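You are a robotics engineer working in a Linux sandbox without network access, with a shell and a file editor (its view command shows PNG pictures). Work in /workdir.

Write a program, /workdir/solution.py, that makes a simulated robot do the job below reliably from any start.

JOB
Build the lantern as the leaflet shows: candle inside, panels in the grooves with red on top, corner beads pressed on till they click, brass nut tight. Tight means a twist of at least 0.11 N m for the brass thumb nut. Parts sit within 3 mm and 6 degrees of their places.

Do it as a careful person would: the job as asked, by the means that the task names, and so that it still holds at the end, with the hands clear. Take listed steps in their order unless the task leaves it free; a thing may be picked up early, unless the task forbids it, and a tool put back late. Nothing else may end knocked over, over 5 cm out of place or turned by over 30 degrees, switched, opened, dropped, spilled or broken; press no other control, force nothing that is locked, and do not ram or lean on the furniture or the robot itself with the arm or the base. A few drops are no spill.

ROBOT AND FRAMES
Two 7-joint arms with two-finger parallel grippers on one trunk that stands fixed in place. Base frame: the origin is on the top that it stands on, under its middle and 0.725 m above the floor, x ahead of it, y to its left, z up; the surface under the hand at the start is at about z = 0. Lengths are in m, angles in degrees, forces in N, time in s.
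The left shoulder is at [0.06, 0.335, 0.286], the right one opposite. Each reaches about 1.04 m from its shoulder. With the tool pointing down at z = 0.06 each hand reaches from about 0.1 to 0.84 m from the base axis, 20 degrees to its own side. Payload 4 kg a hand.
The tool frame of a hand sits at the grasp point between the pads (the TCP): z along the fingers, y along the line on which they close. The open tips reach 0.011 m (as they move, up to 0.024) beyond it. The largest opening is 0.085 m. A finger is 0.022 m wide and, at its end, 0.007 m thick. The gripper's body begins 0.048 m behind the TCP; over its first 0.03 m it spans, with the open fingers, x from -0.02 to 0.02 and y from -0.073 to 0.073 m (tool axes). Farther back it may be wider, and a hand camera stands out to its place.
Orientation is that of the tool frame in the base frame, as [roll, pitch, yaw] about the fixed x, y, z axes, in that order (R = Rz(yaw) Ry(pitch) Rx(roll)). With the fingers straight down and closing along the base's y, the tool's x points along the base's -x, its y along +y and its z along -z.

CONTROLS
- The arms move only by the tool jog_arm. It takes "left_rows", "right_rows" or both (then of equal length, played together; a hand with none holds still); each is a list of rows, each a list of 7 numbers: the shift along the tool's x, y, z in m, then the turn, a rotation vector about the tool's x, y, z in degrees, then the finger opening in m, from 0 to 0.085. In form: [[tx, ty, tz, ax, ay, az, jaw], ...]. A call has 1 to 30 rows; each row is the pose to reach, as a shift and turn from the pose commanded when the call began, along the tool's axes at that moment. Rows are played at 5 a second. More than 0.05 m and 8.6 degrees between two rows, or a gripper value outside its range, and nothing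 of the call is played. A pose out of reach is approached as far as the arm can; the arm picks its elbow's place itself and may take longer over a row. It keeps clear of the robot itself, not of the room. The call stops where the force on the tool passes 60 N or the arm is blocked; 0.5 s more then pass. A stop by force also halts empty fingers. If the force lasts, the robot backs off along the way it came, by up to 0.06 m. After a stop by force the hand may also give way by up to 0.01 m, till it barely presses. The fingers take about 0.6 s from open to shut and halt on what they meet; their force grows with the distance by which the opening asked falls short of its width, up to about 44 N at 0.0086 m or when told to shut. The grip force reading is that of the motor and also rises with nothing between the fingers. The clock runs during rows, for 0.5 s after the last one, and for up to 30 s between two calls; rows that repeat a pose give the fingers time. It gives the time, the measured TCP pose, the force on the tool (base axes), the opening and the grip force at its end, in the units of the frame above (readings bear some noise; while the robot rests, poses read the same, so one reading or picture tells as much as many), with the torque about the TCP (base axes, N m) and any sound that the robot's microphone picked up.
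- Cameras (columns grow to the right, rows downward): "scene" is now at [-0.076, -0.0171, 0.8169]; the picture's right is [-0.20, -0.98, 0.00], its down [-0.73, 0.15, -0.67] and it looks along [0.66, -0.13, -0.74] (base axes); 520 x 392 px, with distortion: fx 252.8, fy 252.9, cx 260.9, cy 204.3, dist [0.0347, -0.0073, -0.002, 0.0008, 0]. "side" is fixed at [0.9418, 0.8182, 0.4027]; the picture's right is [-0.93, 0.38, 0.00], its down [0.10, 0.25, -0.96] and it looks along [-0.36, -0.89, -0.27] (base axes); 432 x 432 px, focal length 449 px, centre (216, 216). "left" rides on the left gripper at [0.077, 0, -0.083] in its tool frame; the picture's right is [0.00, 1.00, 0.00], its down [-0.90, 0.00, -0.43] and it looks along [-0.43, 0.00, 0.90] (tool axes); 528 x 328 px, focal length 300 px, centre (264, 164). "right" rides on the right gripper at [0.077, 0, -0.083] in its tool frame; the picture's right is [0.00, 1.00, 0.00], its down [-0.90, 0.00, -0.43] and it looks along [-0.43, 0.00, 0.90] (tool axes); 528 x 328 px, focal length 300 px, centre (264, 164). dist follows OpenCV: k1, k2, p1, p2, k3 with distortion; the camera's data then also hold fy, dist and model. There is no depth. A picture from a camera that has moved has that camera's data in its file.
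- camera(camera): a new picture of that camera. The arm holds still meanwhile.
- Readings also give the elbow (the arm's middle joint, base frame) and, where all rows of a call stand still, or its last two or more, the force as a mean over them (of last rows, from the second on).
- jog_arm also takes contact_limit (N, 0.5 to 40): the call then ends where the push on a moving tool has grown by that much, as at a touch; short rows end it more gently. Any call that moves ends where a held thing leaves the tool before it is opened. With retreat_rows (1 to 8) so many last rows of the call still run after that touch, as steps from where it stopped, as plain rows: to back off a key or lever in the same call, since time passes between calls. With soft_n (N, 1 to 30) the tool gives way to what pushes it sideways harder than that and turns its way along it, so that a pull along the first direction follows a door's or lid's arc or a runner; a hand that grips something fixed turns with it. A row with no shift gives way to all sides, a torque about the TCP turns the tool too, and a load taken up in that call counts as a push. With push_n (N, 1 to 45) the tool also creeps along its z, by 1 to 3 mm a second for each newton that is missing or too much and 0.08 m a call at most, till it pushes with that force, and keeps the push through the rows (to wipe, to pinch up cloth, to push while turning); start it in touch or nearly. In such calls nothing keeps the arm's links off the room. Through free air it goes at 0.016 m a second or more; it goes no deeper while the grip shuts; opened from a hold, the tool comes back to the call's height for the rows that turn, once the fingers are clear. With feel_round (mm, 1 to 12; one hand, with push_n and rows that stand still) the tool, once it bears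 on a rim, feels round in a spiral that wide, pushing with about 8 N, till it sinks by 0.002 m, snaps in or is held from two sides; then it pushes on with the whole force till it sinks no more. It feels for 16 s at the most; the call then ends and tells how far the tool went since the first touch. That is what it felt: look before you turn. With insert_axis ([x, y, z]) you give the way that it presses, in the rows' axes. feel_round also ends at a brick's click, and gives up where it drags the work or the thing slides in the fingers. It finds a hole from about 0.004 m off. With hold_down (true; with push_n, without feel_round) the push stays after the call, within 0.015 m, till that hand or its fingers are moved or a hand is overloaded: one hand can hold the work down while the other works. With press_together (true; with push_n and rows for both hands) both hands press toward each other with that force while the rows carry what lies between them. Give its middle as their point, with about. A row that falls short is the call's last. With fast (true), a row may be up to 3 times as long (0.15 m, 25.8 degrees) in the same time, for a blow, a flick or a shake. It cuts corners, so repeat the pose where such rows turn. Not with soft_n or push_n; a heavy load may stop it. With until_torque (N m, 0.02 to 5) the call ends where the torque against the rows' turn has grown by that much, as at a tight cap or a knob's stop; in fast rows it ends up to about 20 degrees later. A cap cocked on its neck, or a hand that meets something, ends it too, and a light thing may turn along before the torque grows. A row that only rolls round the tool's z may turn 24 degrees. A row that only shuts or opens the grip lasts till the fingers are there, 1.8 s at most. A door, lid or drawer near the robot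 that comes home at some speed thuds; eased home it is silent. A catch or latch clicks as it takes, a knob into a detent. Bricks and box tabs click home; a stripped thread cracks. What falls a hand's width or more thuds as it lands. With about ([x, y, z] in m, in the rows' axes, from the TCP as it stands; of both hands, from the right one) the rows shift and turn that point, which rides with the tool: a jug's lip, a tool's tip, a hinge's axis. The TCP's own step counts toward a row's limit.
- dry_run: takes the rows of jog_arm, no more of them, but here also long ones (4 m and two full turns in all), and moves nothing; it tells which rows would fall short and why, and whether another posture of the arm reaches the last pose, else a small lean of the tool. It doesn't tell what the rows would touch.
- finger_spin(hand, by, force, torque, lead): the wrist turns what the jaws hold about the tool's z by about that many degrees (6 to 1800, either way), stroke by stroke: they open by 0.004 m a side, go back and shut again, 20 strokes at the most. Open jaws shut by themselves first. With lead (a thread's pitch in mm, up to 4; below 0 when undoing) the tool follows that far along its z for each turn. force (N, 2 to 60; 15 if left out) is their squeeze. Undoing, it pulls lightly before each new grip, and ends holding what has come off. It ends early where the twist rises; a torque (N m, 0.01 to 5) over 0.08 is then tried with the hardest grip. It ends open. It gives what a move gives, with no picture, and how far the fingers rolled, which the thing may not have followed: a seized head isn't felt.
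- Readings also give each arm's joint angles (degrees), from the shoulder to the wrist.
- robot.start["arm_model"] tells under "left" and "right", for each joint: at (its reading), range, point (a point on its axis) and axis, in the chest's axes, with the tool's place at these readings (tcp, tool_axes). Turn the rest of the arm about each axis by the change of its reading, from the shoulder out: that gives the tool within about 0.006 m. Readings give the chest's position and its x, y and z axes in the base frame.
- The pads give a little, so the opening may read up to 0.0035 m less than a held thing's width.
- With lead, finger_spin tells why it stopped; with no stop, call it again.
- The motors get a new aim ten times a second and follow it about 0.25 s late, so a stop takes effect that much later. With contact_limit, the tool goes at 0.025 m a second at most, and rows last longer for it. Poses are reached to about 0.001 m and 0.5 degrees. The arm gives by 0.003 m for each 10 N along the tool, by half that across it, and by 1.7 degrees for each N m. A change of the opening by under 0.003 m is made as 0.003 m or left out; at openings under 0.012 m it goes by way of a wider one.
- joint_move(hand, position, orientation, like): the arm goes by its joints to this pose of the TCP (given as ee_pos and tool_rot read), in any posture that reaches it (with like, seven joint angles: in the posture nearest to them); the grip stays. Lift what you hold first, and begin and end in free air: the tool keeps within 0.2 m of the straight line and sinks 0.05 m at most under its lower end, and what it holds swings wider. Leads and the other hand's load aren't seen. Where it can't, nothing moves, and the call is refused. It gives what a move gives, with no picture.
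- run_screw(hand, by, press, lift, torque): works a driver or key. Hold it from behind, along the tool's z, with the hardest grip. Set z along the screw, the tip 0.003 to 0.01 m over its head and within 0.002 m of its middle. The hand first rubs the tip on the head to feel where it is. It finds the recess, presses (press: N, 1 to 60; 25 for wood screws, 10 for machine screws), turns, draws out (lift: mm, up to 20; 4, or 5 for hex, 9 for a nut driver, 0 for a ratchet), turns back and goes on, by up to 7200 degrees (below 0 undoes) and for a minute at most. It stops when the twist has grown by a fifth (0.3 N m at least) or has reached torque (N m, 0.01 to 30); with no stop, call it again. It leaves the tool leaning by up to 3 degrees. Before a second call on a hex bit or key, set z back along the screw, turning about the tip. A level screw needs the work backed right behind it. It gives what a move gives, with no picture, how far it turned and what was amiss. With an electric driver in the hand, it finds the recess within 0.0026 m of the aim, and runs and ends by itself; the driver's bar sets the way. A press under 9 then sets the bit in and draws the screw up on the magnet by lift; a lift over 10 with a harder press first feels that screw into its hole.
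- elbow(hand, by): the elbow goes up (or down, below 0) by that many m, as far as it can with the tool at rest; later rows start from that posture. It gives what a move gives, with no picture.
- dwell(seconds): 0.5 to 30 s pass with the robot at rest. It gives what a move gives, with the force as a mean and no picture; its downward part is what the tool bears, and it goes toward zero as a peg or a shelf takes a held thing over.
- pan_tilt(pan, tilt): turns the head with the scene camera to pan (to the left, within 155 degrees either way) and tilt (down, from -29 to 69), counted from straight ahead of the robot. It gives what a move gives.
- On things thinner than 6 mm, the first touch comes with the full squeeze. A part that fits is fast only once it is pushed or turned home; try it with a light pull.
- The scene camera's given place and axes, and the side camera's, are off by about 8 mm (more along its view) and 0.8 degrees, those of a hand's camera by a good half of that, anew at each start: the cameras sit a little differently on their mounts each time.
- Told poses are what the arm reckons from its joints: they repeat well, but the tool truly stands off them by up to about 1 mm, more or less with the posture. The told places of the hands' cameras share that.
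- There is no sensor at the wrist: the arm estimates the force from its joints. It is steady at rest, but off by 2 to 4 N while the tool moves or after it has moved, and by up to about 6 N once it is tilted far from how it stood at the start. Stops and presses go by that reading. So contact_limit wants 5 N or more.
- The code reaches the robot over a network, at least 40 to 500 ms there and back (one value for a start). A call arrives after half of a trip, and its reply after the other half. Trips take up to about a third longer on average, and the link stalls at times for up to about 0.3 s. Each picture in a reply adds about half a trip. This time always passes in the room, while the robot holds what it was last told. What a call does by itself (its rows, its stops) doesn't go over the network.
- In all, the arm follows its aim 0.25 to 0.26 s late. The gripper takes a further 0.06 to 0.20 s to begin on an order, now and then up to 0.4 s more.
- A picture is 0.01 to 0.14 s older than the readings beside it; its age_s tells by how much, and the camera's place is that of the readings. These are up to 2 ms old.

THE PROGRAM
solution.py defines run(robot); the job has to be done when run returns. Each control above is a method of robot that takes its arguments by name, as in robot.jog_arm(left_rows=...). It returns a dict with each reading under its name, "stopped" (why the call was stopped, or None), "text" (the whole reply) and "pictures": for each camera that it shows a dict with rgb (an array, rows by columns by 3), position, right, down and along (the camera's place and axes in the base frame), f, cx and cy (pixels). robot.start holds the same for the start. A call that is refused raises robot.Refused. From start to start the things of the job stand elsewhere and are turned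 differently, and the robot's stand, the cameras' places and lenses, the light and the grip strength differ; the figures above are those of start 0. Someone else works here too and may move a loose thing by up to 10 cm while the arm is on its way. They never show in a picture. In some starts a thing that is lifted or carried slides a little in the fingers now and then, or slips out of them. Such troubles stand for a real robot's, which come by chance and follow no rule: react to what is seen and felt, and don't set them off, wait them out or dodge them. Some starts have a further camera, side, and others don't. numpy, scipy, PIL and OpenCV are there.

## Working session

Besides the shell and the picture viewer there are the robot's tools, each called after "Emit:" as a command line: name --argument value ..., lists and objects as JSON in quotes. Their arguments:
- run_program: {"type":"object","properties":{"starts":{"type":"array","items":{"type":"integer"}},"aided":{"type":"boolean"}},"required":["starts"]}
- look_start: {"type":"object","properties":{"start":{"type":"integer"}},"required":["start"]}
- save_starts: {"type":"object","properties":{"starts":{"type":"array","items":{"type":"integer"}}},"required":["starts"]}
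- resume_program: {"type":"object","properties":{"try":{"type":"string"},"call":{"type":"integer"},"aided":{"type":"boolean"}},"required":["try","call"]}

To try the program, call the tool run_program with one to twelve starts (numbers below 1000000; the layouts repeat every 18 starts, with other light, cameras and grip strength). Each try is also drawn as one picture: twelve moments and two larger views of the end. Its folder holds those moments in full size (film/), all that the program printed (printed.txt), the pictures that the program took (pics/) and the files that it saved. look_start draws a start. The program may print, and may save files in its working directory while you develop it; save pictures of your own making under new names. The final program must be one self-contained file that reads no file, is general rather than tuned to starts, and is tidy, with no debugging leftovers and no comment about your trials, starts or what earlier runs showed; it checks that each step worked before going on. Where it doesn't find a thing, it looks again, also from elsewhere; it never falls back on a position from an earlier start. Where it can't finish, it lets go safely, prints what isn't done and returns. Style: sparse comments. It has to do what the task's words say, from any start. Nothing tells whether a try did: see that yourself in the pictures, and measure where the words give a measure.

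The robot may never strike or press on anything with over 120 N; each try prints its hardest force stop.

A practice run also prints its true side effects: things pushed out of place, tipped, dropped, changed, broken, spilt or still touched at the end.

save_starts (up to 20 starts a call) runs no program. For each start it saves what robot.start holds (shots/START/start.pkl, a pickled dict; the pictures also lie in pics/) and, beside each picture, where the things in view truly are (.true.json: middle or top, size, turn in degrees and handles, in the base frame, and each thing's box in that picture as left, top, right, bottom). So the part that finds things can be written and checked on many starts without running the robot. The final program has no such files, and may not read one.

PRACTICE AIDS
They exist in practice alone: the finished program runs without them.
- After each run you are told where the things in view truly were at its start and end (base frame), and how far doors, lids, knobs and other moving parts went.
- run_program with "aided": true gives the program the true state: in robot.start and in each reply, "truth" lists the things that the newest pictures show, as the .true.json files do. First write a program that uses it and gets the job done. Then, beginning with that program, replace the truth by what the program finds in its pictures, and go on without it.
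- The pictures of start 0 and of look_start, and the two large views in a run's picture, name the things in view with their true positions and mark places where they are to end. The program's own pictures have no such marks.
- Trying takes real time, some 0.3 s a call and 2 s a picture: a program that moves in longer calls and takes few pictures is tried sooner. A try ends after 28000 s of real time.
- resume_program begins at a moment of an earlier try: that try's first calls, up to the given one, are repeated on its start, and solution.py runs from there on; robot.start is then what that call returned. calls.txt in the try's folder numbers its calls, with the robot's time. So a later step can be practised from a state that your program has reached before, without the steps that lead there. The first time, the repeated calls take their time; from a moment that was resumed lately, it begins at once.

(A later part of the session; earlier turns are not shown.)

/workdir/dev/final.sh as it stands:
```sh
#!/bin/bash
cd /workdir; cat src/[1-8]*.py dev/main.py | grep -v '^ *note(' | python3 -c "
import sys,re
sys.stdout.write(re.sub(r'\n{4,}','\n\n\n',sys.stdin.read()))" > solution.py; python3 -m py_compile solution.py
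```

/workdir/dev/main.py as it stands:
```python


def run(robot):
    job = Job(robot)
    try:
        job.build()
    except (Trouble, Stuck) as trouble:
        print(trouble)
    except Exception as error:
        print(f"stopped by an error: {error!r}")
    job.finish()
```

Emit:
resume_program --try "050_start126" --call 184

```text
start 126: the program ran to its end; ended at 1249 s after 461 calls; force stops 0; side effects: none; picture: runs/058_start126/film.png
truly, at the start (base frame, m): battery candle middle [0.683, 0.057, 0.04], turned -102.0 degrees; grooved post middle [0.635, 0.155, 0.083], turned 90.0 degrees; grooved post middle [0.635, 0.215, 0.083], turned 90.0 degrees; grooved post middle [0.635, 0.275, 0.083], turned 90.0 degrees; grooved post middle [0.635, 0.335, 0.083], turned 90.0 degrees; red and blue panel middle [0.495, 0.164, 0.063], turned 180.0 degrees; red and blue panel middle [0.495, 0.22, 0.063], turned 180.0 degrees; red and blue panel middle [0.495, 0.276, 0.063], turned 180.0 degrees; red and blue panel middle [0.495, 0.332, 0.063], turned 180.0 degrees; top frame middle [0.49, -0.22, 0.04], turned 90.0 degrees; lantern roof middle [0.509, -0.409, 0.029], turned -48.0 degrees; red corner bead middle [0.61, -0.153, 0.019], turned 95.0 degrees; red corner bead middle [0.595, -0.215, 0.019], turned 176.0 degrees; red corner bead middle [0.71, -0.317, 0.01], turned 100.0 degrees; red corner bead middle [0.665, -0.106, 0.019], turned 15.0 degrees; brass thumb nut middle [0.602, -0.434, 0.024], turned 44.0 degrees
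truly, at the end (base frame, m): battery candle middle [0.55, -0.035, 0.056], turned -102.0 degrees; grooved post middle [0.602, 0.017, 0.085], turned 179.0 degrees; grooved post middle [0.602, -0.087, 0.085], turned -180.0 degrees; grooved post middle [0.498, -0.087, 0.085], turned 180.0 degrees; grooved post middle [0.498, 0.017, 0.085], turned 91.0 degrees; red and blue panel middle [0.55, -0.087, 0.079], turned 1.0 degrees; red and blue panel middle [0.602, -0.035, 0.079], turned -90.0 degrees; red and blue panel middle [0.256, 0.184, 0.002], turned 12.0 degrees; red and blue panel middle [0.499, -0.035, 0.079], turned 90.0 degrees; top frame middle [0.49, -0.22, 0.04], turned 90.0 degrees; lantern roof middle [0.509, -0.409, 0.029], turned -48.0 degrees; red corner bead middle [0.61, -0.153, 0.019], turned 94.0 degrees; red corner bead middle [0.595, -0.215, 0.019], turned 176.0 degrees; red corner bead middle [0.71, -0.317, 0.01], turned 100.0 degrees; red corner bead middle [0.665, -0.106, 0.019], turned 15.0 degrees; brass thumb nut middle [0.602, -0.434, 0.024], turned 44.0 degrees
dropped on purpose; looking again
dropped on purpose; looking again
dropped on purpose; looking again
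no panel was found
not done: panel
```

Emit:
resume_program --try "051_start129" --call 256

```text
start 129: the program ran to its end; ended at 1635 s after 570 calls; force stops 0; side effects: none; picture: runs/059_start129/film.png
truly, at the start (base frame, m): battery candle middle [0.573, 0.153, 0.04], turned 142.0 degrees; grooved post middle [0.585, 0.205, 0.083], turned 90.0 degrees; grooved post middle [0.585, 0.265, 0.083], turned 90.0 degrees; grooved post middle [0.585, 0.325, 0.083], turned 90.0 degrees; grooved post middle [0.585, 0.385, 0.083], turned 90.0 degrees; red and blue panel middle [0.445, 0.214, 0.063], turned 180.0 degrees; red and blue panel middle [0.445, 0.27, 0.063], turned 180.0 degrees; red and blue panel middle [0.445, 0.326, 0.063], turned 180.0 degrees; red and blue panel middle [0.445, 0.382, 0.063], turned 180.0 degrees; top frame middle [0.436, -0.146, 0.04], turned 5.0 degrees; lantern roof middle [0.424, -0.334, 0.029], turned -134.0 degrees; red corner bead middle [0.563, -0.085, 0.019], turned -114.0 degrees; red corner bead middle [0.623, -0.017, 0.019], turned -48.0 degrees; red corner bead middle [0.63, -0.307, 0.019], turned 108.0 degrees; red corner bead middle [0.617, -0.392, 0.019], turned -10.0 degrees; brass thumb nut middle [0.52, -0.383, 0.024], turned 71.0 degrees
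truly, at the end (base frame, m): battery candle middle [0.499, 0.016, 0.056], turned -157.0 degrees; grooved post middle [0.548, 0.069, 0.085], turned -177.0 degrees; grooved post middle [0.552, -0.034, 0.085], turned -179.0 degrees; grooved post middle [0.448, -0.038, 0.085], turned -178.0 degrees; grooved post middle [0.444, 0.066, 0.085], turned 92.0 degrees; red and blue panel middle [0.496, 0.067, 0.079], turned -178.0 degrees; red and blue panel middle [0.5, -0.036, 0.079], turned -178.0 degrees; red and blue panel middle [0.55, 0.017, 0.079], turned 92.0 degrees; red and blue panel middle [0.446, 0.014, 0.079], turned 92.0 degrees; top frame middle [0.436, -0.146, 0.04], turned 5.0 degrees; lantern roof middle [0.424, -0.334, 0.029], turned -134.0 degrees; red corner bead middle [0.563, -0.085, 0.019], turned -114.0 degrees; red corner bead middle [0.623, -0.017, 0.019], turned -48.0 degrees; red corner bead middle [0.63, -0.307, 0.019], turned 108.0 degrees; red corner bead middle [0.617, -0.392, 0.019], turned -11.0 degrees; brass thumb nut middle [0.52, -0.383, 0.024], turned 71.0 degrees
dropped on purpose; looking again
no grasp reaches the panel; looking again
dropped on purpose; looking again
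dropped on purpose; looking again
the right arm did not get there (it fell short); looking again
the panel is not where it was; looking again
dropped on purpose; looking again
the panel does not go into its place; looking again
the panel does not go into its place; looking again
```

```bash
cd /workdir; grep -v '^  \.' runs/059_start129/trace.txt | grep -v " check \| load \| landed " | awk '$3=="seen"{s=$5" "$6$7","$8","$9" "$10; next} $3=="left"||$3=="perch"{printf " %s%.1f", substr($3,1,1),$NF; next} $3=="move"{printf "\n%s <%s>",$0,s; next}{printf "\n%s",substr($0,1,80)}'; echo; grep -B4 "did not get there" runs/059_start129/trace.txt | cut -c1-260
```

```text
#11 v2 move panel left True True 0.4 <0.9 [445.1213.8,63.6],1.387 [0.9,>
dropped on purpose; looking again
#22 v5 base 0.809 319 [0.3 0.2] -0.192
#22 v5 fallen panel 0.153 [468.4  70.1 100.7] 1.701
no grasp reaches the panel; looking again
#36 v10 base 0.844 304 [0.1 0.3] -0.063
#48 v13 move panel left True True 0.5 <0.9 [444.8269.7,63.8],1.369 [0.9,> p0.8 l-0.1
#63 v15 placed panel [0.1 0.  0.5] [-0.   0.4  0.5] 0.3
#73 v18 move panel left True True 0.1 <0.91 [445.325.7,64.,] 1.47>
dropped on purpose; looking again
#90 v24 base 0.844 475 [0.3 0.2] -0.021
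#90 v24 fallen panel 0.886 [442.8 326.7  64.1] 1.596
#103 v27 move panel left True True 0.1 <0.92 [442.3325.9,63.5],1.375 [0.95,> p0.8 l0.2
#121 v29 placed panel [ 0.1 -0.2  0.7] [-0.1 -0.3  0.7] 0.233
#134 v32 move panel left True True 0.0 <0.91 [444.9381.7,63.8],1.481 [0.9,>
dropped on purpose; looking again
#151 v38 base 0.805 495 [0.2 0.3] -0.018
#151 v38 fallen panel 0.376 [489.9  92.1  39. ] 95.111
#151 v38 fallen panel 0.376 [488.1  93.4  38.4] 92.179
#164 v44 fallen panel 0.369 [490.4  96.5  51.3] 91.382
#164 v44 fallen panel 0.423 [491.   99.1  47.8] 89.751
#177 v50 fallen panel 0.617 [494.6 105.9  44.1] 90.135
the right arm did not get there (it fell short); looking again
#200 v56 base 0.82 246 [ 0.2 -0.1] -0.059
#222 v60 scoop -2.713 18.1
#224 v60 move panel right False False 53.8 <0.88 [494.3111.2,42.,] 89.797> l-0.1
#247 v64 move panel right False False 31.8 <0.81 [466.7215.,63.8],179.909 [0.87,> l3.2
#275 v68 move panel right False False 16.0 <0.82 [446.7215.4,55.9],90.033 [0.75,> l4.8
#303 v72 move panel right False False 1.9 <0.82 [446.8215.5,55.7],90.091 [0.75,> l3.5
#333 v75 move panel left True True 0.0 <0.82 [445.3215.5,63.7],0.013 [0.76,> p0.3 l112.4 p-0.1 l111.5 p-0.8 l0.6
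#361 v77 placed panel [-0.8 -0.   0.7] [0.  0.8 0.7] 0.049
the panel is not where it was; looking again
#377 v82 base 0.836 260 [ 0.2 -0.1] 0.025
#377 v82 fallen panel 0.111 [486.7  38.3 102. ] 2.632
#377 v82 fallen panel 0.789 [465.4 115.6  57.6] 29.549
#391 v86 move panel right True True 2.0 <0.83 [464.9115.2,56.8],29.765 [0.83,>
dropped on purpose; looking again
#410 v92 base 0.835 516 [-1.8  0.6] 1.924
#410 v92 fallen panel 0.888 [423.3 244.7  31.1] 90.473
#428 v96 scoop -2.603 18.1
#430 v96 move panel left False False 5.5 <0.9 [422.9244.7,30.9],89.948 [0.91,> l5.1
#449 v99 move panel left True True 0.0 <0.89 [448.2328.4,63.9],1.245 [0.88,> p-4.9 l91.2 p-9.8 p-9.3
the panel does not go into its place; looking again l17.9
#487 v102 base 0.891 248 [0.2 0.8] -0.056
#505 v108 move panel left True True 1.2 <0.67 [432.330.,63.7],3.037 [0.7,> p0.5 l112.6 p-6.6 p-6.3
the panel does not go into its place; looking again l-0.3
#540 v111 base 0.876 246 [-0.   0.6] -0.029
#551 v114 move panel left True True 3.0 <0.91 [449.6329.7,63.2],2.823 [0.88,> p2.7 l0.2
#569 v116 placed panel [ 0.1 -0.3  0.6] [-0.  -0.2  0.6] 0.153
  .187 elbow t868.1 r at [474.7,117.3,201.1] [179.9,0.0,149.1] F[0.0,0.4,0.7] o85.3 j[39,48,-19,56,14,78,94] sw-16 ez0.57 ['right hand out of reach,approached as far as the arm can: row 1'] {'hand': 'right', 'by': 0.3}
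  .188 9 t870.7 r at [488.8,97.3,193.8] [-176.2,0.3,81.1] F[-1.0,1.6,0.6] o20.0 j[42,48,-4,54,0,80,37] sw-5 ez0.57  
  .189 9 t873.4 r at [501.7,77.5,186.5] [-172.8,0.1,13.3] F[0.7,2.0,0.6] o20.0 j[43,43,8,66,-13,69,-20] sw5 ez0.59  
  .190 7 t875.5 r at [513.0,62.5,129.3] [-170.6,0.2,-24.6] F[-2.7,-5.6,21.1] o21.3 j[48,43,18,79,-21,53,-49] sw12 ez0.59  
the right arm did not get there (it fell short); looking again
```

```bash
cd /workdir && dev/final.sh && awk 'length>120' solution.py | wc -l && wc -l solution.py && diff <(cat dev/final_053.py) solution.py
```

```text
0
1762 solution.py
523,526c523,530
< def stances(kind, levels, leans):
<     """The poses in which a thing may rest, with its middle over the origin."""
<     turns = [turn(Z, way) @ turn(Y, lean) @ turn(Z, spin - way)
<              for lean, way, spin in itertools.product(leans, range(0, 360, 45), range(0, 90, 10))]
---
> def surest(things):
>     return max(things, key=lambda thing: thing.score)
> 
> 
> def stances(kind, askew=False):
>     """The ways a thing may be turned when it rests on a level face or, if askew, also on other things."""
>     turns = [turn(Z, way) @ turn(Y, lean) @ turn(Z, roll) for lean in LEANS.get(kind, ()) if askew
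>              for way in range(0, 360, 45) for roll in range(0, 90, 10)]
533,535c537
<     for T in (R @ shift(z=-kind.middle) for R in turns):
<         lowest = apply(T, kind.shape.points)[:, 2].min()
<         yield from (shift(z=level - lowest) @ T for level in levels)
---
>     return turns
538,540c540,542
< def match(views, kind, spot, radius, levels, others=(), leans=()):
<     """The best fit of a thing of this kind within the radius of a spot."""
<     slack = max(1.5 * MM, 0.06 * kind.radius)
---
> def match(views, kind, spot, radius, levels, others=(), turns=None):
>     """The best fit of a thing of this kind that rests on one of the levels within the radius of a spot."""
>     slack, turns = max(1.5 * MM, 0.06 * kind.radius), turns or stances(kind)
546,547c548,550
<     for T in stances(kind, levels, leans):
<         T = shift(*spot[:2]) @ T
---
>     for R, level in itertools.product(turns, levels):
>         T = R @ shift(z=-kind.middle)
>         T = shift(*spot[:2], level - apply(T, kind.shape.points)[:, 2].min()) @ T
550,551c553,554
<     found.sort(key=lambda item: -item[0])
<     best = [T for _, T in found[:4 + 2 * len(leans)]] + [next(T for _, T in found if tilt_of(T) < 1)]
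---
>     found = [T for _, T in sorted(found, key=lambda item: -item[0])]
>     best = found[:4 if len(turns) < 60 else 12] + [T for T in found if tilt_of(T) < 1][:1]
591c594
<         if not tried or max(thing.score for thing in tried) < least:
---
>         if not tried or surest(tried).score < least:
593c596
<         found.append(max(tried, key=lambda thing: thing.score))
---
>         found.append(surest(tried))
635,636c638,640
<     for T in (breed() for _ in range(3)):
<         guesses = [T] if kind is PANEL else []
---
>     for T in (breed() @ shift(z=-kind.middle) for _ in range(3)):
>         if kind is PANEL:
>             found.append(refine(views, kind, T, bodies(known), (8, 5, 3, 2, 2)))
638,643c642,662
<             guesses = [along(T[:3, 3], way * T[:3, 2]) @ turn(Z, roll) for way in (1, -1) for roll in (0, 30, 60)]
<         found += [refine(views, kind, P @ shift(z=-kind.middle), bodies(known), (8, 5, 3, 2, 2)) for P in guesses]
<         if kind is not POST:
<             level = max(apply(T @ shift(z=-kind.middle), kind.shape.points)[:, 2].min(), 0)
<             found.append(match(views, kind, T[:3, 3], 0.012, [level], bodies(known), LEANS.get(kind, ())))
<     return max(found, key=lambda thing: thing.score)
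---
>             found.append(refit_post(views, T, known, [0]))
>         else:
>             level = max(apply(T, kind.shape.points)[:, 2].min(), 0)
>             found.append(match(views, kind, apply(T, Z * kind.middle), 0.012, [level], bodies(known),
>                                stances(kind, askew=True)))
>     return surest(found)
> 
> 
> def refit_post(views, T, known, slides=(-6, 0, 6)):
>     """The best fit of a fallen post near this pose, either way round and at any roll."""
>     guesses = (along(apply(T, Z * POST.middle), way * T[:3, 2]) @ turn(Z, roll) @ shift(z=slide * MM - POST.middle)
>                for way, roll, slide in itertools.product((1, -1), (0, 30, 60), slides))
>     return surest(refine(views, POST, guess, bodies(known), (8, 5, 3, 2, 2)) for guess in guesses)
> 
> 
> def find_on_base(views, base, known):
>     """A post that lies on the base or against its edge, where its colour does not set it off."""
>     found = [match(views, POST, base[:3, 3], radius, [level], bodies(known),
>                    [turn(Z, way) @ turn(Y, lean) for way in range(0, 360, 6) for lean in leans])
>              for radius, level, leans in ((0.1, BASE_TOP, [90]), (0.13, MAT_TOP, [78, 102]))]
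>     return surest(found + [refit_post(views, thing.T, known) for thing in found])
1233,1234c1252,1253
<             for thing in sorted(found, key=lambda thing: thing.score)[-1:]:
<                 guess = flat((*thing.T[:2, 3], BASE_TOP), wrap(yaw_of(thing.T), 90))
---
>             if found:
>                 guess = flat((*surest(found).T[:2, 3], BASE_TOP), wrap(yaw_of(surest(found).T), 90))
1328c1347,1349
<         best = max(fits, key=lambda fit: fit.score)
---
>             if kind is POST:
>                 fits.append(refit_post(views, surest(fits).T, self.others(thing)))
>         best = surest(fits)
1354,1355c1375,1380
<             landed = match(views, kind, top, 0.07, levels, others, LEANS.get(kind, ()))
<         if landed.score > (0.5 if kind in LEANS else 0.6) and self.apart(landed):
---
>             landed = match(views, kind, top, 0.07, levels, others, stances(kind, askew=True))
>         elif landed.score < 0.6 and kind is POST:
>             landed = find_fallen(views, POST, self.area(top[:2], 0.2), self.others())
>             if landed.score < 0.65:
>                 landed = surest([landed, find_on_base(views[:3], self.base, self.others())])
>         if landed.score > (0.5 if kind in (POST, *LEANS) else 0.6) and self.apart(landed):
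```

Emit:
run_program --starts '[147,148,149,150,151,152]'

```text
start 147: the program ran to its end; ended at 1050 s after 548 calls; force stops 0; side effects: none; picture: runs/060_start147/film.png
truly, at the start (base frame, m): battery candle middle [0.573, 0.153, 0.04], turned 142.0 degrees; grooved post middle [0.585, 0.205, 0.083], turned 90.0 degrees; grooved post middle [0.585, 0.265, 0.083], turned 90.0 degrees; grooved post middle [0.585, 0.325, 0.083], turned 90.0 degrees; grooved post middle [0.585, 0.385, 0.083], turned 90.0 degrees; red and blue panel middle [0.445, 0.214, 0.063], turned 180.0 degrees; red and blue panel middle [0.445, 0.27, 0.063], turned 180.0 degrees; red and blue panel middle [0.445, 0.326, 0.063], turned 180.0 degrees; red and blue panel middle [0.445, 0.382, 0.063], turned 180.0 degrees; top frame middle [0.436, -0.146, 0.04], turned 5.0 degrees; lantern roof middle [0.424, -0.334, 0.029], turned -134.0 degrees; red corner bead middle [0.563, -0.085, 0.019], turned -114.0 degrees; red corner bead middle [0.623, -0.017, 0.019], turned -48.0 degrees; red corner bead middle [0.63, -0.307, 0.019], turned 108.0 degrees; red corner bead middle [0.617, -0.392, 0.019], turned -10.0 degrees; brass thumb nut middle [0.52, -0.383, 0.024], turned 71.0 degrees
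truly, at the end (base frame, m): battery candle middle [0.5, 0.015, 0.056], turned 130.0 degrees; grooved post middle [0.552, 0.067, 0.085], turned -180.0 degrees; grooved post middle [0.552, -0.037, 0.085], turned -180.0 degrees; grooved post middle [0.448, -0.037, 0.085], turned -180.0 degrees; grooved post middle [0.448, 0.067, 0.085], turned 90.0 degrees; red and blue panel middle [0.499, -0.037, 0.079], turned 179.0 degrees; red and blue panel middle [0.552, 0.014, 0.079], turned 89.0 degrees; red and blue panel middle [0.448, 0.016, 0.079], turned 89.0 degrees; red and blue panel middle [0.501, 0.067, 0.079], turned 179.0 degrees; top frame middle [0.5, 0.015, 0.166], turned -1.0 degrees; lantern roof middle [0.5, 0.015, 0.165], turned -91.0 degrees; red corner bead middle [0.552, -0.037, 0.155], turned -83.0 degrees; red corner bead middle [0.552, 0.067, 0.155], turned -63.0 degrees; red corner bead middle [0.448, -0.037, 0.155], turned 138.0 degrees; red corner bead middle [0.448, 0.067, 0.155], turned 34.0 degrees; brass thumb nut middle [0.5, 0.015, 0.199], turned 44.0 degrees
the candle is not where it was; looking again

start 148: the program ran to its end; ended at 1081 s after 560 calls; force stops 0; side effects: none; picture: runs/060_start148/film.png
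truly, at the start (base frame, m): battery candle middle [0.559, 0.158, 0.04], turned -137.0 degrees; grooved post middle [0.635, 0.205, 0.083], turned 90.0 degrees; grooved post middle [0.635, 0.265, 0.083], turned 90.0 degrees; grooved post middle [0.635, 0.325, 0.083], turned 90.0 degrees; grooved post middle [0.635, 0.385, 0.083], turned 90.0 degrees; red and blue panel middle [0.495, 0.214, 0.063], turned 180.0 degrees; red and blue panel middle [0.495, 0.27, 0.063], turned 180.0 degrees; red and blue panel middle [0.495, 0.326, 0.063], turned 180.0 degrees; red and blue panel middle [0.495, 0.382, 0.063], turned 180.0 degrees; top frame middle [0.49, -0.17, 0.04], turned 90.0 degrees; lantern roof middle [0.438, -0.359, 0.029], turned -67.0 degrees; red corner bead middle [0.651, 0.069, 0.019], turned 164.0 degrees; red corner bead middle [0.606, -0.32, 0.019], turned 105.0 degrees; red corner bead middle [0.586, -0.272, 0.019], turned -148.0 degrees; red corner bead middle [0.71, -0.055, 0.01], turned 10.0 degrees; brass thumb nut middle [0.539, -0.374, 0.024], turned 164.0 degrees
truly, at the end (base frame, m): battery candle middle [0.55, 0.014, 0.056], turned -137.0 degrees; grooved post middle [0.602, 0.067, 0.085], turned -180.0 degrees; grooved post middle [0.602, -0.037, 0.085], turned -180.0 degrees; grooved post middle [0.498, -0.037, 0.085], turned -180.0 degrees; grooved post middle [0.498, 0.067, 0.085], turned 90.0 degrees; red and blue panel middle [0.549, -0.037, 0.079], turned 179.0 degrees; red and blue panel middle [0.602, 0.014, 0.079], turned 89.0 degrees; red and blue panel middle [0.498, 0.016, 0.079], turned 89.0 degrees; red and blue panel middle [0.551, 0.067, 0.079], turned 179.0 degrees; top frame middle [0.55, 0.015, 0.166], turned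 89.0 degrees; lantern roof middle [0.55, 0.014, 0.165], turned -91.0 degrees; red corner bead middle [0.602, -0.037, 0.155], turned 176.0 degrees; red corner bead middle [0.498, 0.067, 0.155], turned 151.0 degrees; red corner bead middle [0.498, -0.037, 0.155], turned -133.0 degrees; red corner bead middle [0.602, 0.067, 0.155], turned 11.0 degrees; brass thumb nut middle [0.55, 0.015, 0.199], turned 134.0 degrees

start 149: the program ran to its end; ended at 1219 s after 570 calls; force stops 0; side effects: none; picture: runs/060_start149/film.png
truly, at the start (base frame, m): battery candle middle [0.544, 0.136, 0.04], turned -72.0 degrees; grooved post middle [0.635, 0.205, 0.083], turned 90.0 degrees; grooved post middle [0.635, 0.265, 0.083], turned 90.0 degrees; grooved post middle [0.635, 0.325, 0.083], turned 90.0 degrees; grooved post middle [0.635, 0.385, 0.083], turned 90.0 degrees; red and blue panel middle [0.495, 0.214, 0.063], turned 180.0 degrees; red and blue panel middle [0.495, 0.27, 0.063], turned 180.0 degrees; red and blue panel middle [0.495, 0.326, 0.063], turned 180.0 degrees; red and blue panel middle [0.495, 0.382, 0.063], turned 180.0 degrees; top frame middle [0.49, -0.17, 0.04], turned 90.0 degrees; lantern roof middle [0.457, -0.386, 0.029], turned -175.0 degrees; red corner bead middle [0.607, -0.141, 0.019], turned -61.0 degrees; red corner bead middle [0.706, -0.172, 0.01], turned 163.0 degrees; red corner bead middle [0.655, 0.006, 0.019], turned -15.0 degrees; red corner bead middle [0.717, -0.261, 0.01], turned 22.0 degrees; brass thumb nut middle [0.643, -0.264, 0.024], turned -26.0 degrees
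truly, at the end (base frame, m): battery candle middle [0.55, 0.015, 0.056], turned -72.0 degrees; grooved post middle [0.602, 0.067, 0.085], turned -180.0 degrees; grooved post middle [0.602, -0.037, 0.085], turned -180.0 degrees; grooved post middle [0.498, -0.037, 0.085], turned -180.0 degrees; grooved post middle [0.498, 0.067, 0.085], turned 90.0 degrees; red and blue panel middle [0.549, -0.037, 0.079], turned 179.0 degrees; red and blue panel middle [0.602, 0.014, 0.079], turned 89.0 degrees; red and blue panel middle [0.498, 0.016, 0.079], turned 89.0 degrees; red and blue panel middle [0.551, 0.067, 0.079], turned 179.0 degrees; top frame middle [0.55, 0.015, 0.166], turned 89.0 degrees; lantern roof middle [0.551, 0.015, 0.165], turned 179.0 degrees; red corner bead middle [0.602, 0.067, 0.155], turned -30.0 degrees; red corner bead middle [0.602, -0.037, 0.155], turned -168.0 degrees; red corner bead middle [0.498, 0.067, 0.155], turned 0.0 degrees; red corner bead middle [0.498, -0.037, 0.155], turned -60.0 degrees; brass thumb nut middle [0.55, 0.015, 0.199], turned -47.0 degrees

start 150: the program ran to its end; ended at 1025 s after 534 calls; force stops 0; side effects: none; picture: runs/060_start150/film.png
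truly, at the start (base frame, m): battery candle middle [0.581, 0.047, 0.04], turned -37.0 degrees; grooved post middle [0.635, 0.105, 0.083], turned 90.0 degrees; grooved post middle [0.635, 0.165, 0.083], turned 90.0 degrees; grooved post middle [0.635, 0.225, 0.083], turned 90.0 degrees; grooved post middle [0.635, 0.285, 0.083], turned 90.0 degrees; red and blue panel middle [0.495, 0.114, 0.063], turned 180.0 degrees; red and blue panel middle [0.495, 0.17, 0.063], turned 180.0 degrees; red and blue panel middle [0.495, 0.226, 0.063], turned 180.0 degrees; red and blue panel middle [0.495, 0.282, 0.063], turned 180.0 degrees; top frame middle [0.49, -0.27, 0.04], turned 90.0 degrees; lantern roof middle [0.496, -0.464, 0.029], turned -143.0 degrees; red corner bead middle [0.617, -0.204, 0.019], turned -37.0 degrees; red corner bead middle [0.587, -0.268, 0.019], turned -161.0 degrees; red corner bead middle [0.675, -0.396, 0.019], turned -34.0 degrees; red corner bead middle [0.613, -0.451, 0.019], turned 144.0 degrees; brass thumb nut middle [0.592, -0.338, 0.024], turned -167.0 degrees
truly, at the end (base frame, m): battery candle middle [0.55, -0.084, 0.056], turned -66.0 degrees; grooved post middle [0.602, -0.033, 0.085], turned -180.0 degrees; grooved post middle [0.602, -0.137, 0.085], turned -180.0 degrees; grooved post middle [0.498, -0.137, 0.085], turned 90.0 degrees; grooved post middle [0.498, -0.033, 0.085], turned 90.0 degrees; red and blue panel middle [0.549, -0.137, 0.079], turned 179.0 degrees; red and blue panel middle [0.602, -0.086, 0.079], turned -91.0 degrees; red and blue panel middle [0.498, -0.084, 0.079], turned 89.0 degrees; red and blue panel middle [0.551, -0.033, 0.079], turned 179.0 degrees; top frame middle [0.55, -0.085, 0.166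], turned 89.0 degrees; lantern roof middle [0.551, -0.085, 0.165], turned -91.0 degrees; red corner bead middle [0.602, -0.033, 0.155], turned -66.0 degrees; red corner bead middle [0.602, -0.137, 0.155], turned -146.0 degrees; red corner bead middle [0.498, -0.137, 0.155], turned -4.0 degrees; red corner bead middle [0.498, -0.033, 0.155], turned -170.0 degrees; brass thumb nut middle [0.55, -0.085, 0.199], turned 170.0 degrees

start 151: the program ran to its end; ended at 993 s after 498 calls; force stops 0; side effects: none; picture: runs/060_start151/film.png
truly, at the start (base frame, m): battery candle middle [0.585, 0.225, 0.04], turned 35.0 degrees; grooved post middle [0.635, 0.205, 0.083], turned 90.0 degrees; grooved post middle [0.635, 0.265, 0.083], turned 90.0 degrees; grooved post middle [0.635, 0.325, 0.083], turned 90.0 degrees; grooved post middle [0.635, 0.385, 0.083], turned 90.0 degrees; red and blue panel middle [0.495, 0.214, 0.063], turned 180.0 degrees; red and blue panel middle [0.495, 0.27, 0.063], turned 180.0 degrees; red and blue panel middle [0.495, 0.326, 0.063], turned 180.0 degrees; red and blue panel middle [0.495, 0.382, 0.063], turned 180.0 degrees; top frame middle [0.487, -0.185, 0.04], turned -173.0 degrees; lantern roof middle [0.486, -0.356, 0.029], turned 78.0 degrees; red corner bead middle [0.645, -0.069, 0.019], turned -117.0 degrees; red corner bead middle [0.709, -0.158, 0.01], turned -16.0 degrees; red corner bead middle [0.711, -0.383, 0.01], turned -57.0 degrees; red corner bead middle [0.634, -0.179, 0.019], turned 161.0 degrees; brass thumb nut middle [0.709, -0.207, 0.015], turned -157.0 degrees
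truly, at the end (base frame, m): battery candle middle [0.55, 0.015, 0.056], turned -10.0 degrees; grooved post middle [0.602, 0.067, 0.085], turned -180.0 degrees; grooved post middle [0.602, -0.037, 0.085], turned -180.0 degrees; grooved post middle [0.498, -0.037, 0.085], turned -180.0 degrees; grooved post middle [0.498, 0.067, 0.085], turned 90.0 degrees; red and blue panel middle [0.549, -0.037, 0.079], turned 179.0 degrees; red and blue panel middle [0.602, 0.014, 0.079], turned 89.0 degrees; red and blue panel middle [0.498, 0.016, 0.079], turned 89.0 degrees; red and blue panel middle [0.551, 0.067, 0.079], turned 179.0 degrees; top frame middle [0.55, 0.015, 0.166], turned 179.0 degrees; lantern roof middle [0.551, 0.014, 0.165], turned 89.0 degrees; red corner bead middle [0.602, 0.067, 0.155], turned -132.0 degrees; red corner bead middle [0.498, -0.037, 0.155], turned 14.0 degrees; red corner bead middle [0.498, 0.067, 0.155], turned -11.0 degrees; red corner bead middle [0.602, -0.037, 0.155], turned 176.0 degrees; brass thumb nut middle [0.55, 0.015, 0.199], turned 180.0 degrees

start 152: the program ran to its end; ended at 1133 s after 570 calls; force stops 0; side effects: none; picture: runs/060_start152/film.png
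truly, at the start (base frame, m): battery candle middle [0.516, 0.057, 0.04], turned 44.0 degrees; grooved post middle [0.635, 0.105, 0.083], turned 90.0 degrees; grooved post middle [0.635, 0.165, 0.083], turned 90.0 degrees; grooved post middle [0.635, 0.225, 0.083], turned 90.0 degrees; grooved post middle [0.635, 0.285, 0.083], turned 90.0 degrees; red and blue panel middle [0.495, 0.114, 0.063], turned 180.0 degrees; red and blue panel middle [0.495, 0.17, 0.063], turned 180.0 degrees; red and blue panel middle [0.495, 0.226, 0.063], turned 180.0 degrees; red and blue panel middle [0.495, 0.282, 0.063], turned 180.0 degrees; top frame middle [0.476, -0.329, 0.04], turned 2.0 degrees; lantern roof middle [0.439, -0.492, 0.029], turned -18.0 degrees; red corner bead middle [0.584, -0.234, 0.019], turned 165.0 degrees; red corner bead middle [0.652, -0.395, 0.019], turned 59.0 degrees; red corner bead middle [0.659, -0.094, 0.019], turned 176.0 degrees; red corner bead middle [0.669, -0.196, 0.019], turned -89.0 degrees; brass thumb nut middle [0.678, -0.279, 0.024], turned -153.0 degrees
truly, at the end (base frame, m): battery candle middle [0.55, -0.085, 0.056], turned 58.0 degrees; grooved post middle [0.602, -0.033, 0.085], turned -180.0 degrees; grooved post middle [0.602, -0.137, 0.085], turned -180.0 degrees; grooved post middle [0.498, -0.137, 0.085], turned 90.0 degrees; grooved post middle [0.498, -0.033, 0.085], turned 90.0 degrees; red and blue panel middle [0.549, -0.137, 0.079], turned 179.0 degrees; red and blue panel middle [0.602, -0.086, 0.079], turned -91.0 degrees; red and blue panel middle [0.498, -0.084, 0.079], turned 89.0 degrees; red and blue panel middle [0.551, -0.033, 0.079], turned 179.0 degrees; top frame middle [0.55, -0.085, 0.166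], turned -1.0 degrees; lantern roof middle [0.55, -0.085, 0.165], turned -1.0 degrees; red corner bead middle [0.602, -0.137, 0.155], turned 150.0 degrees; red corner bead middle [0.498, -0.033, 0.155], turned 89.0 degrees; red corner bead middle [0.602, -0.033, 0.155], turned 143.0 degrees; red corner bead middle [0.498, -0.137, 0.155], turned -73.0 degrees; brass thumb nut middle [0.55, -0.085, 0.199], turned 178.0 degrees
the right arm did not get there (it fell short); looking again
the bead is not where it was; looking again
```

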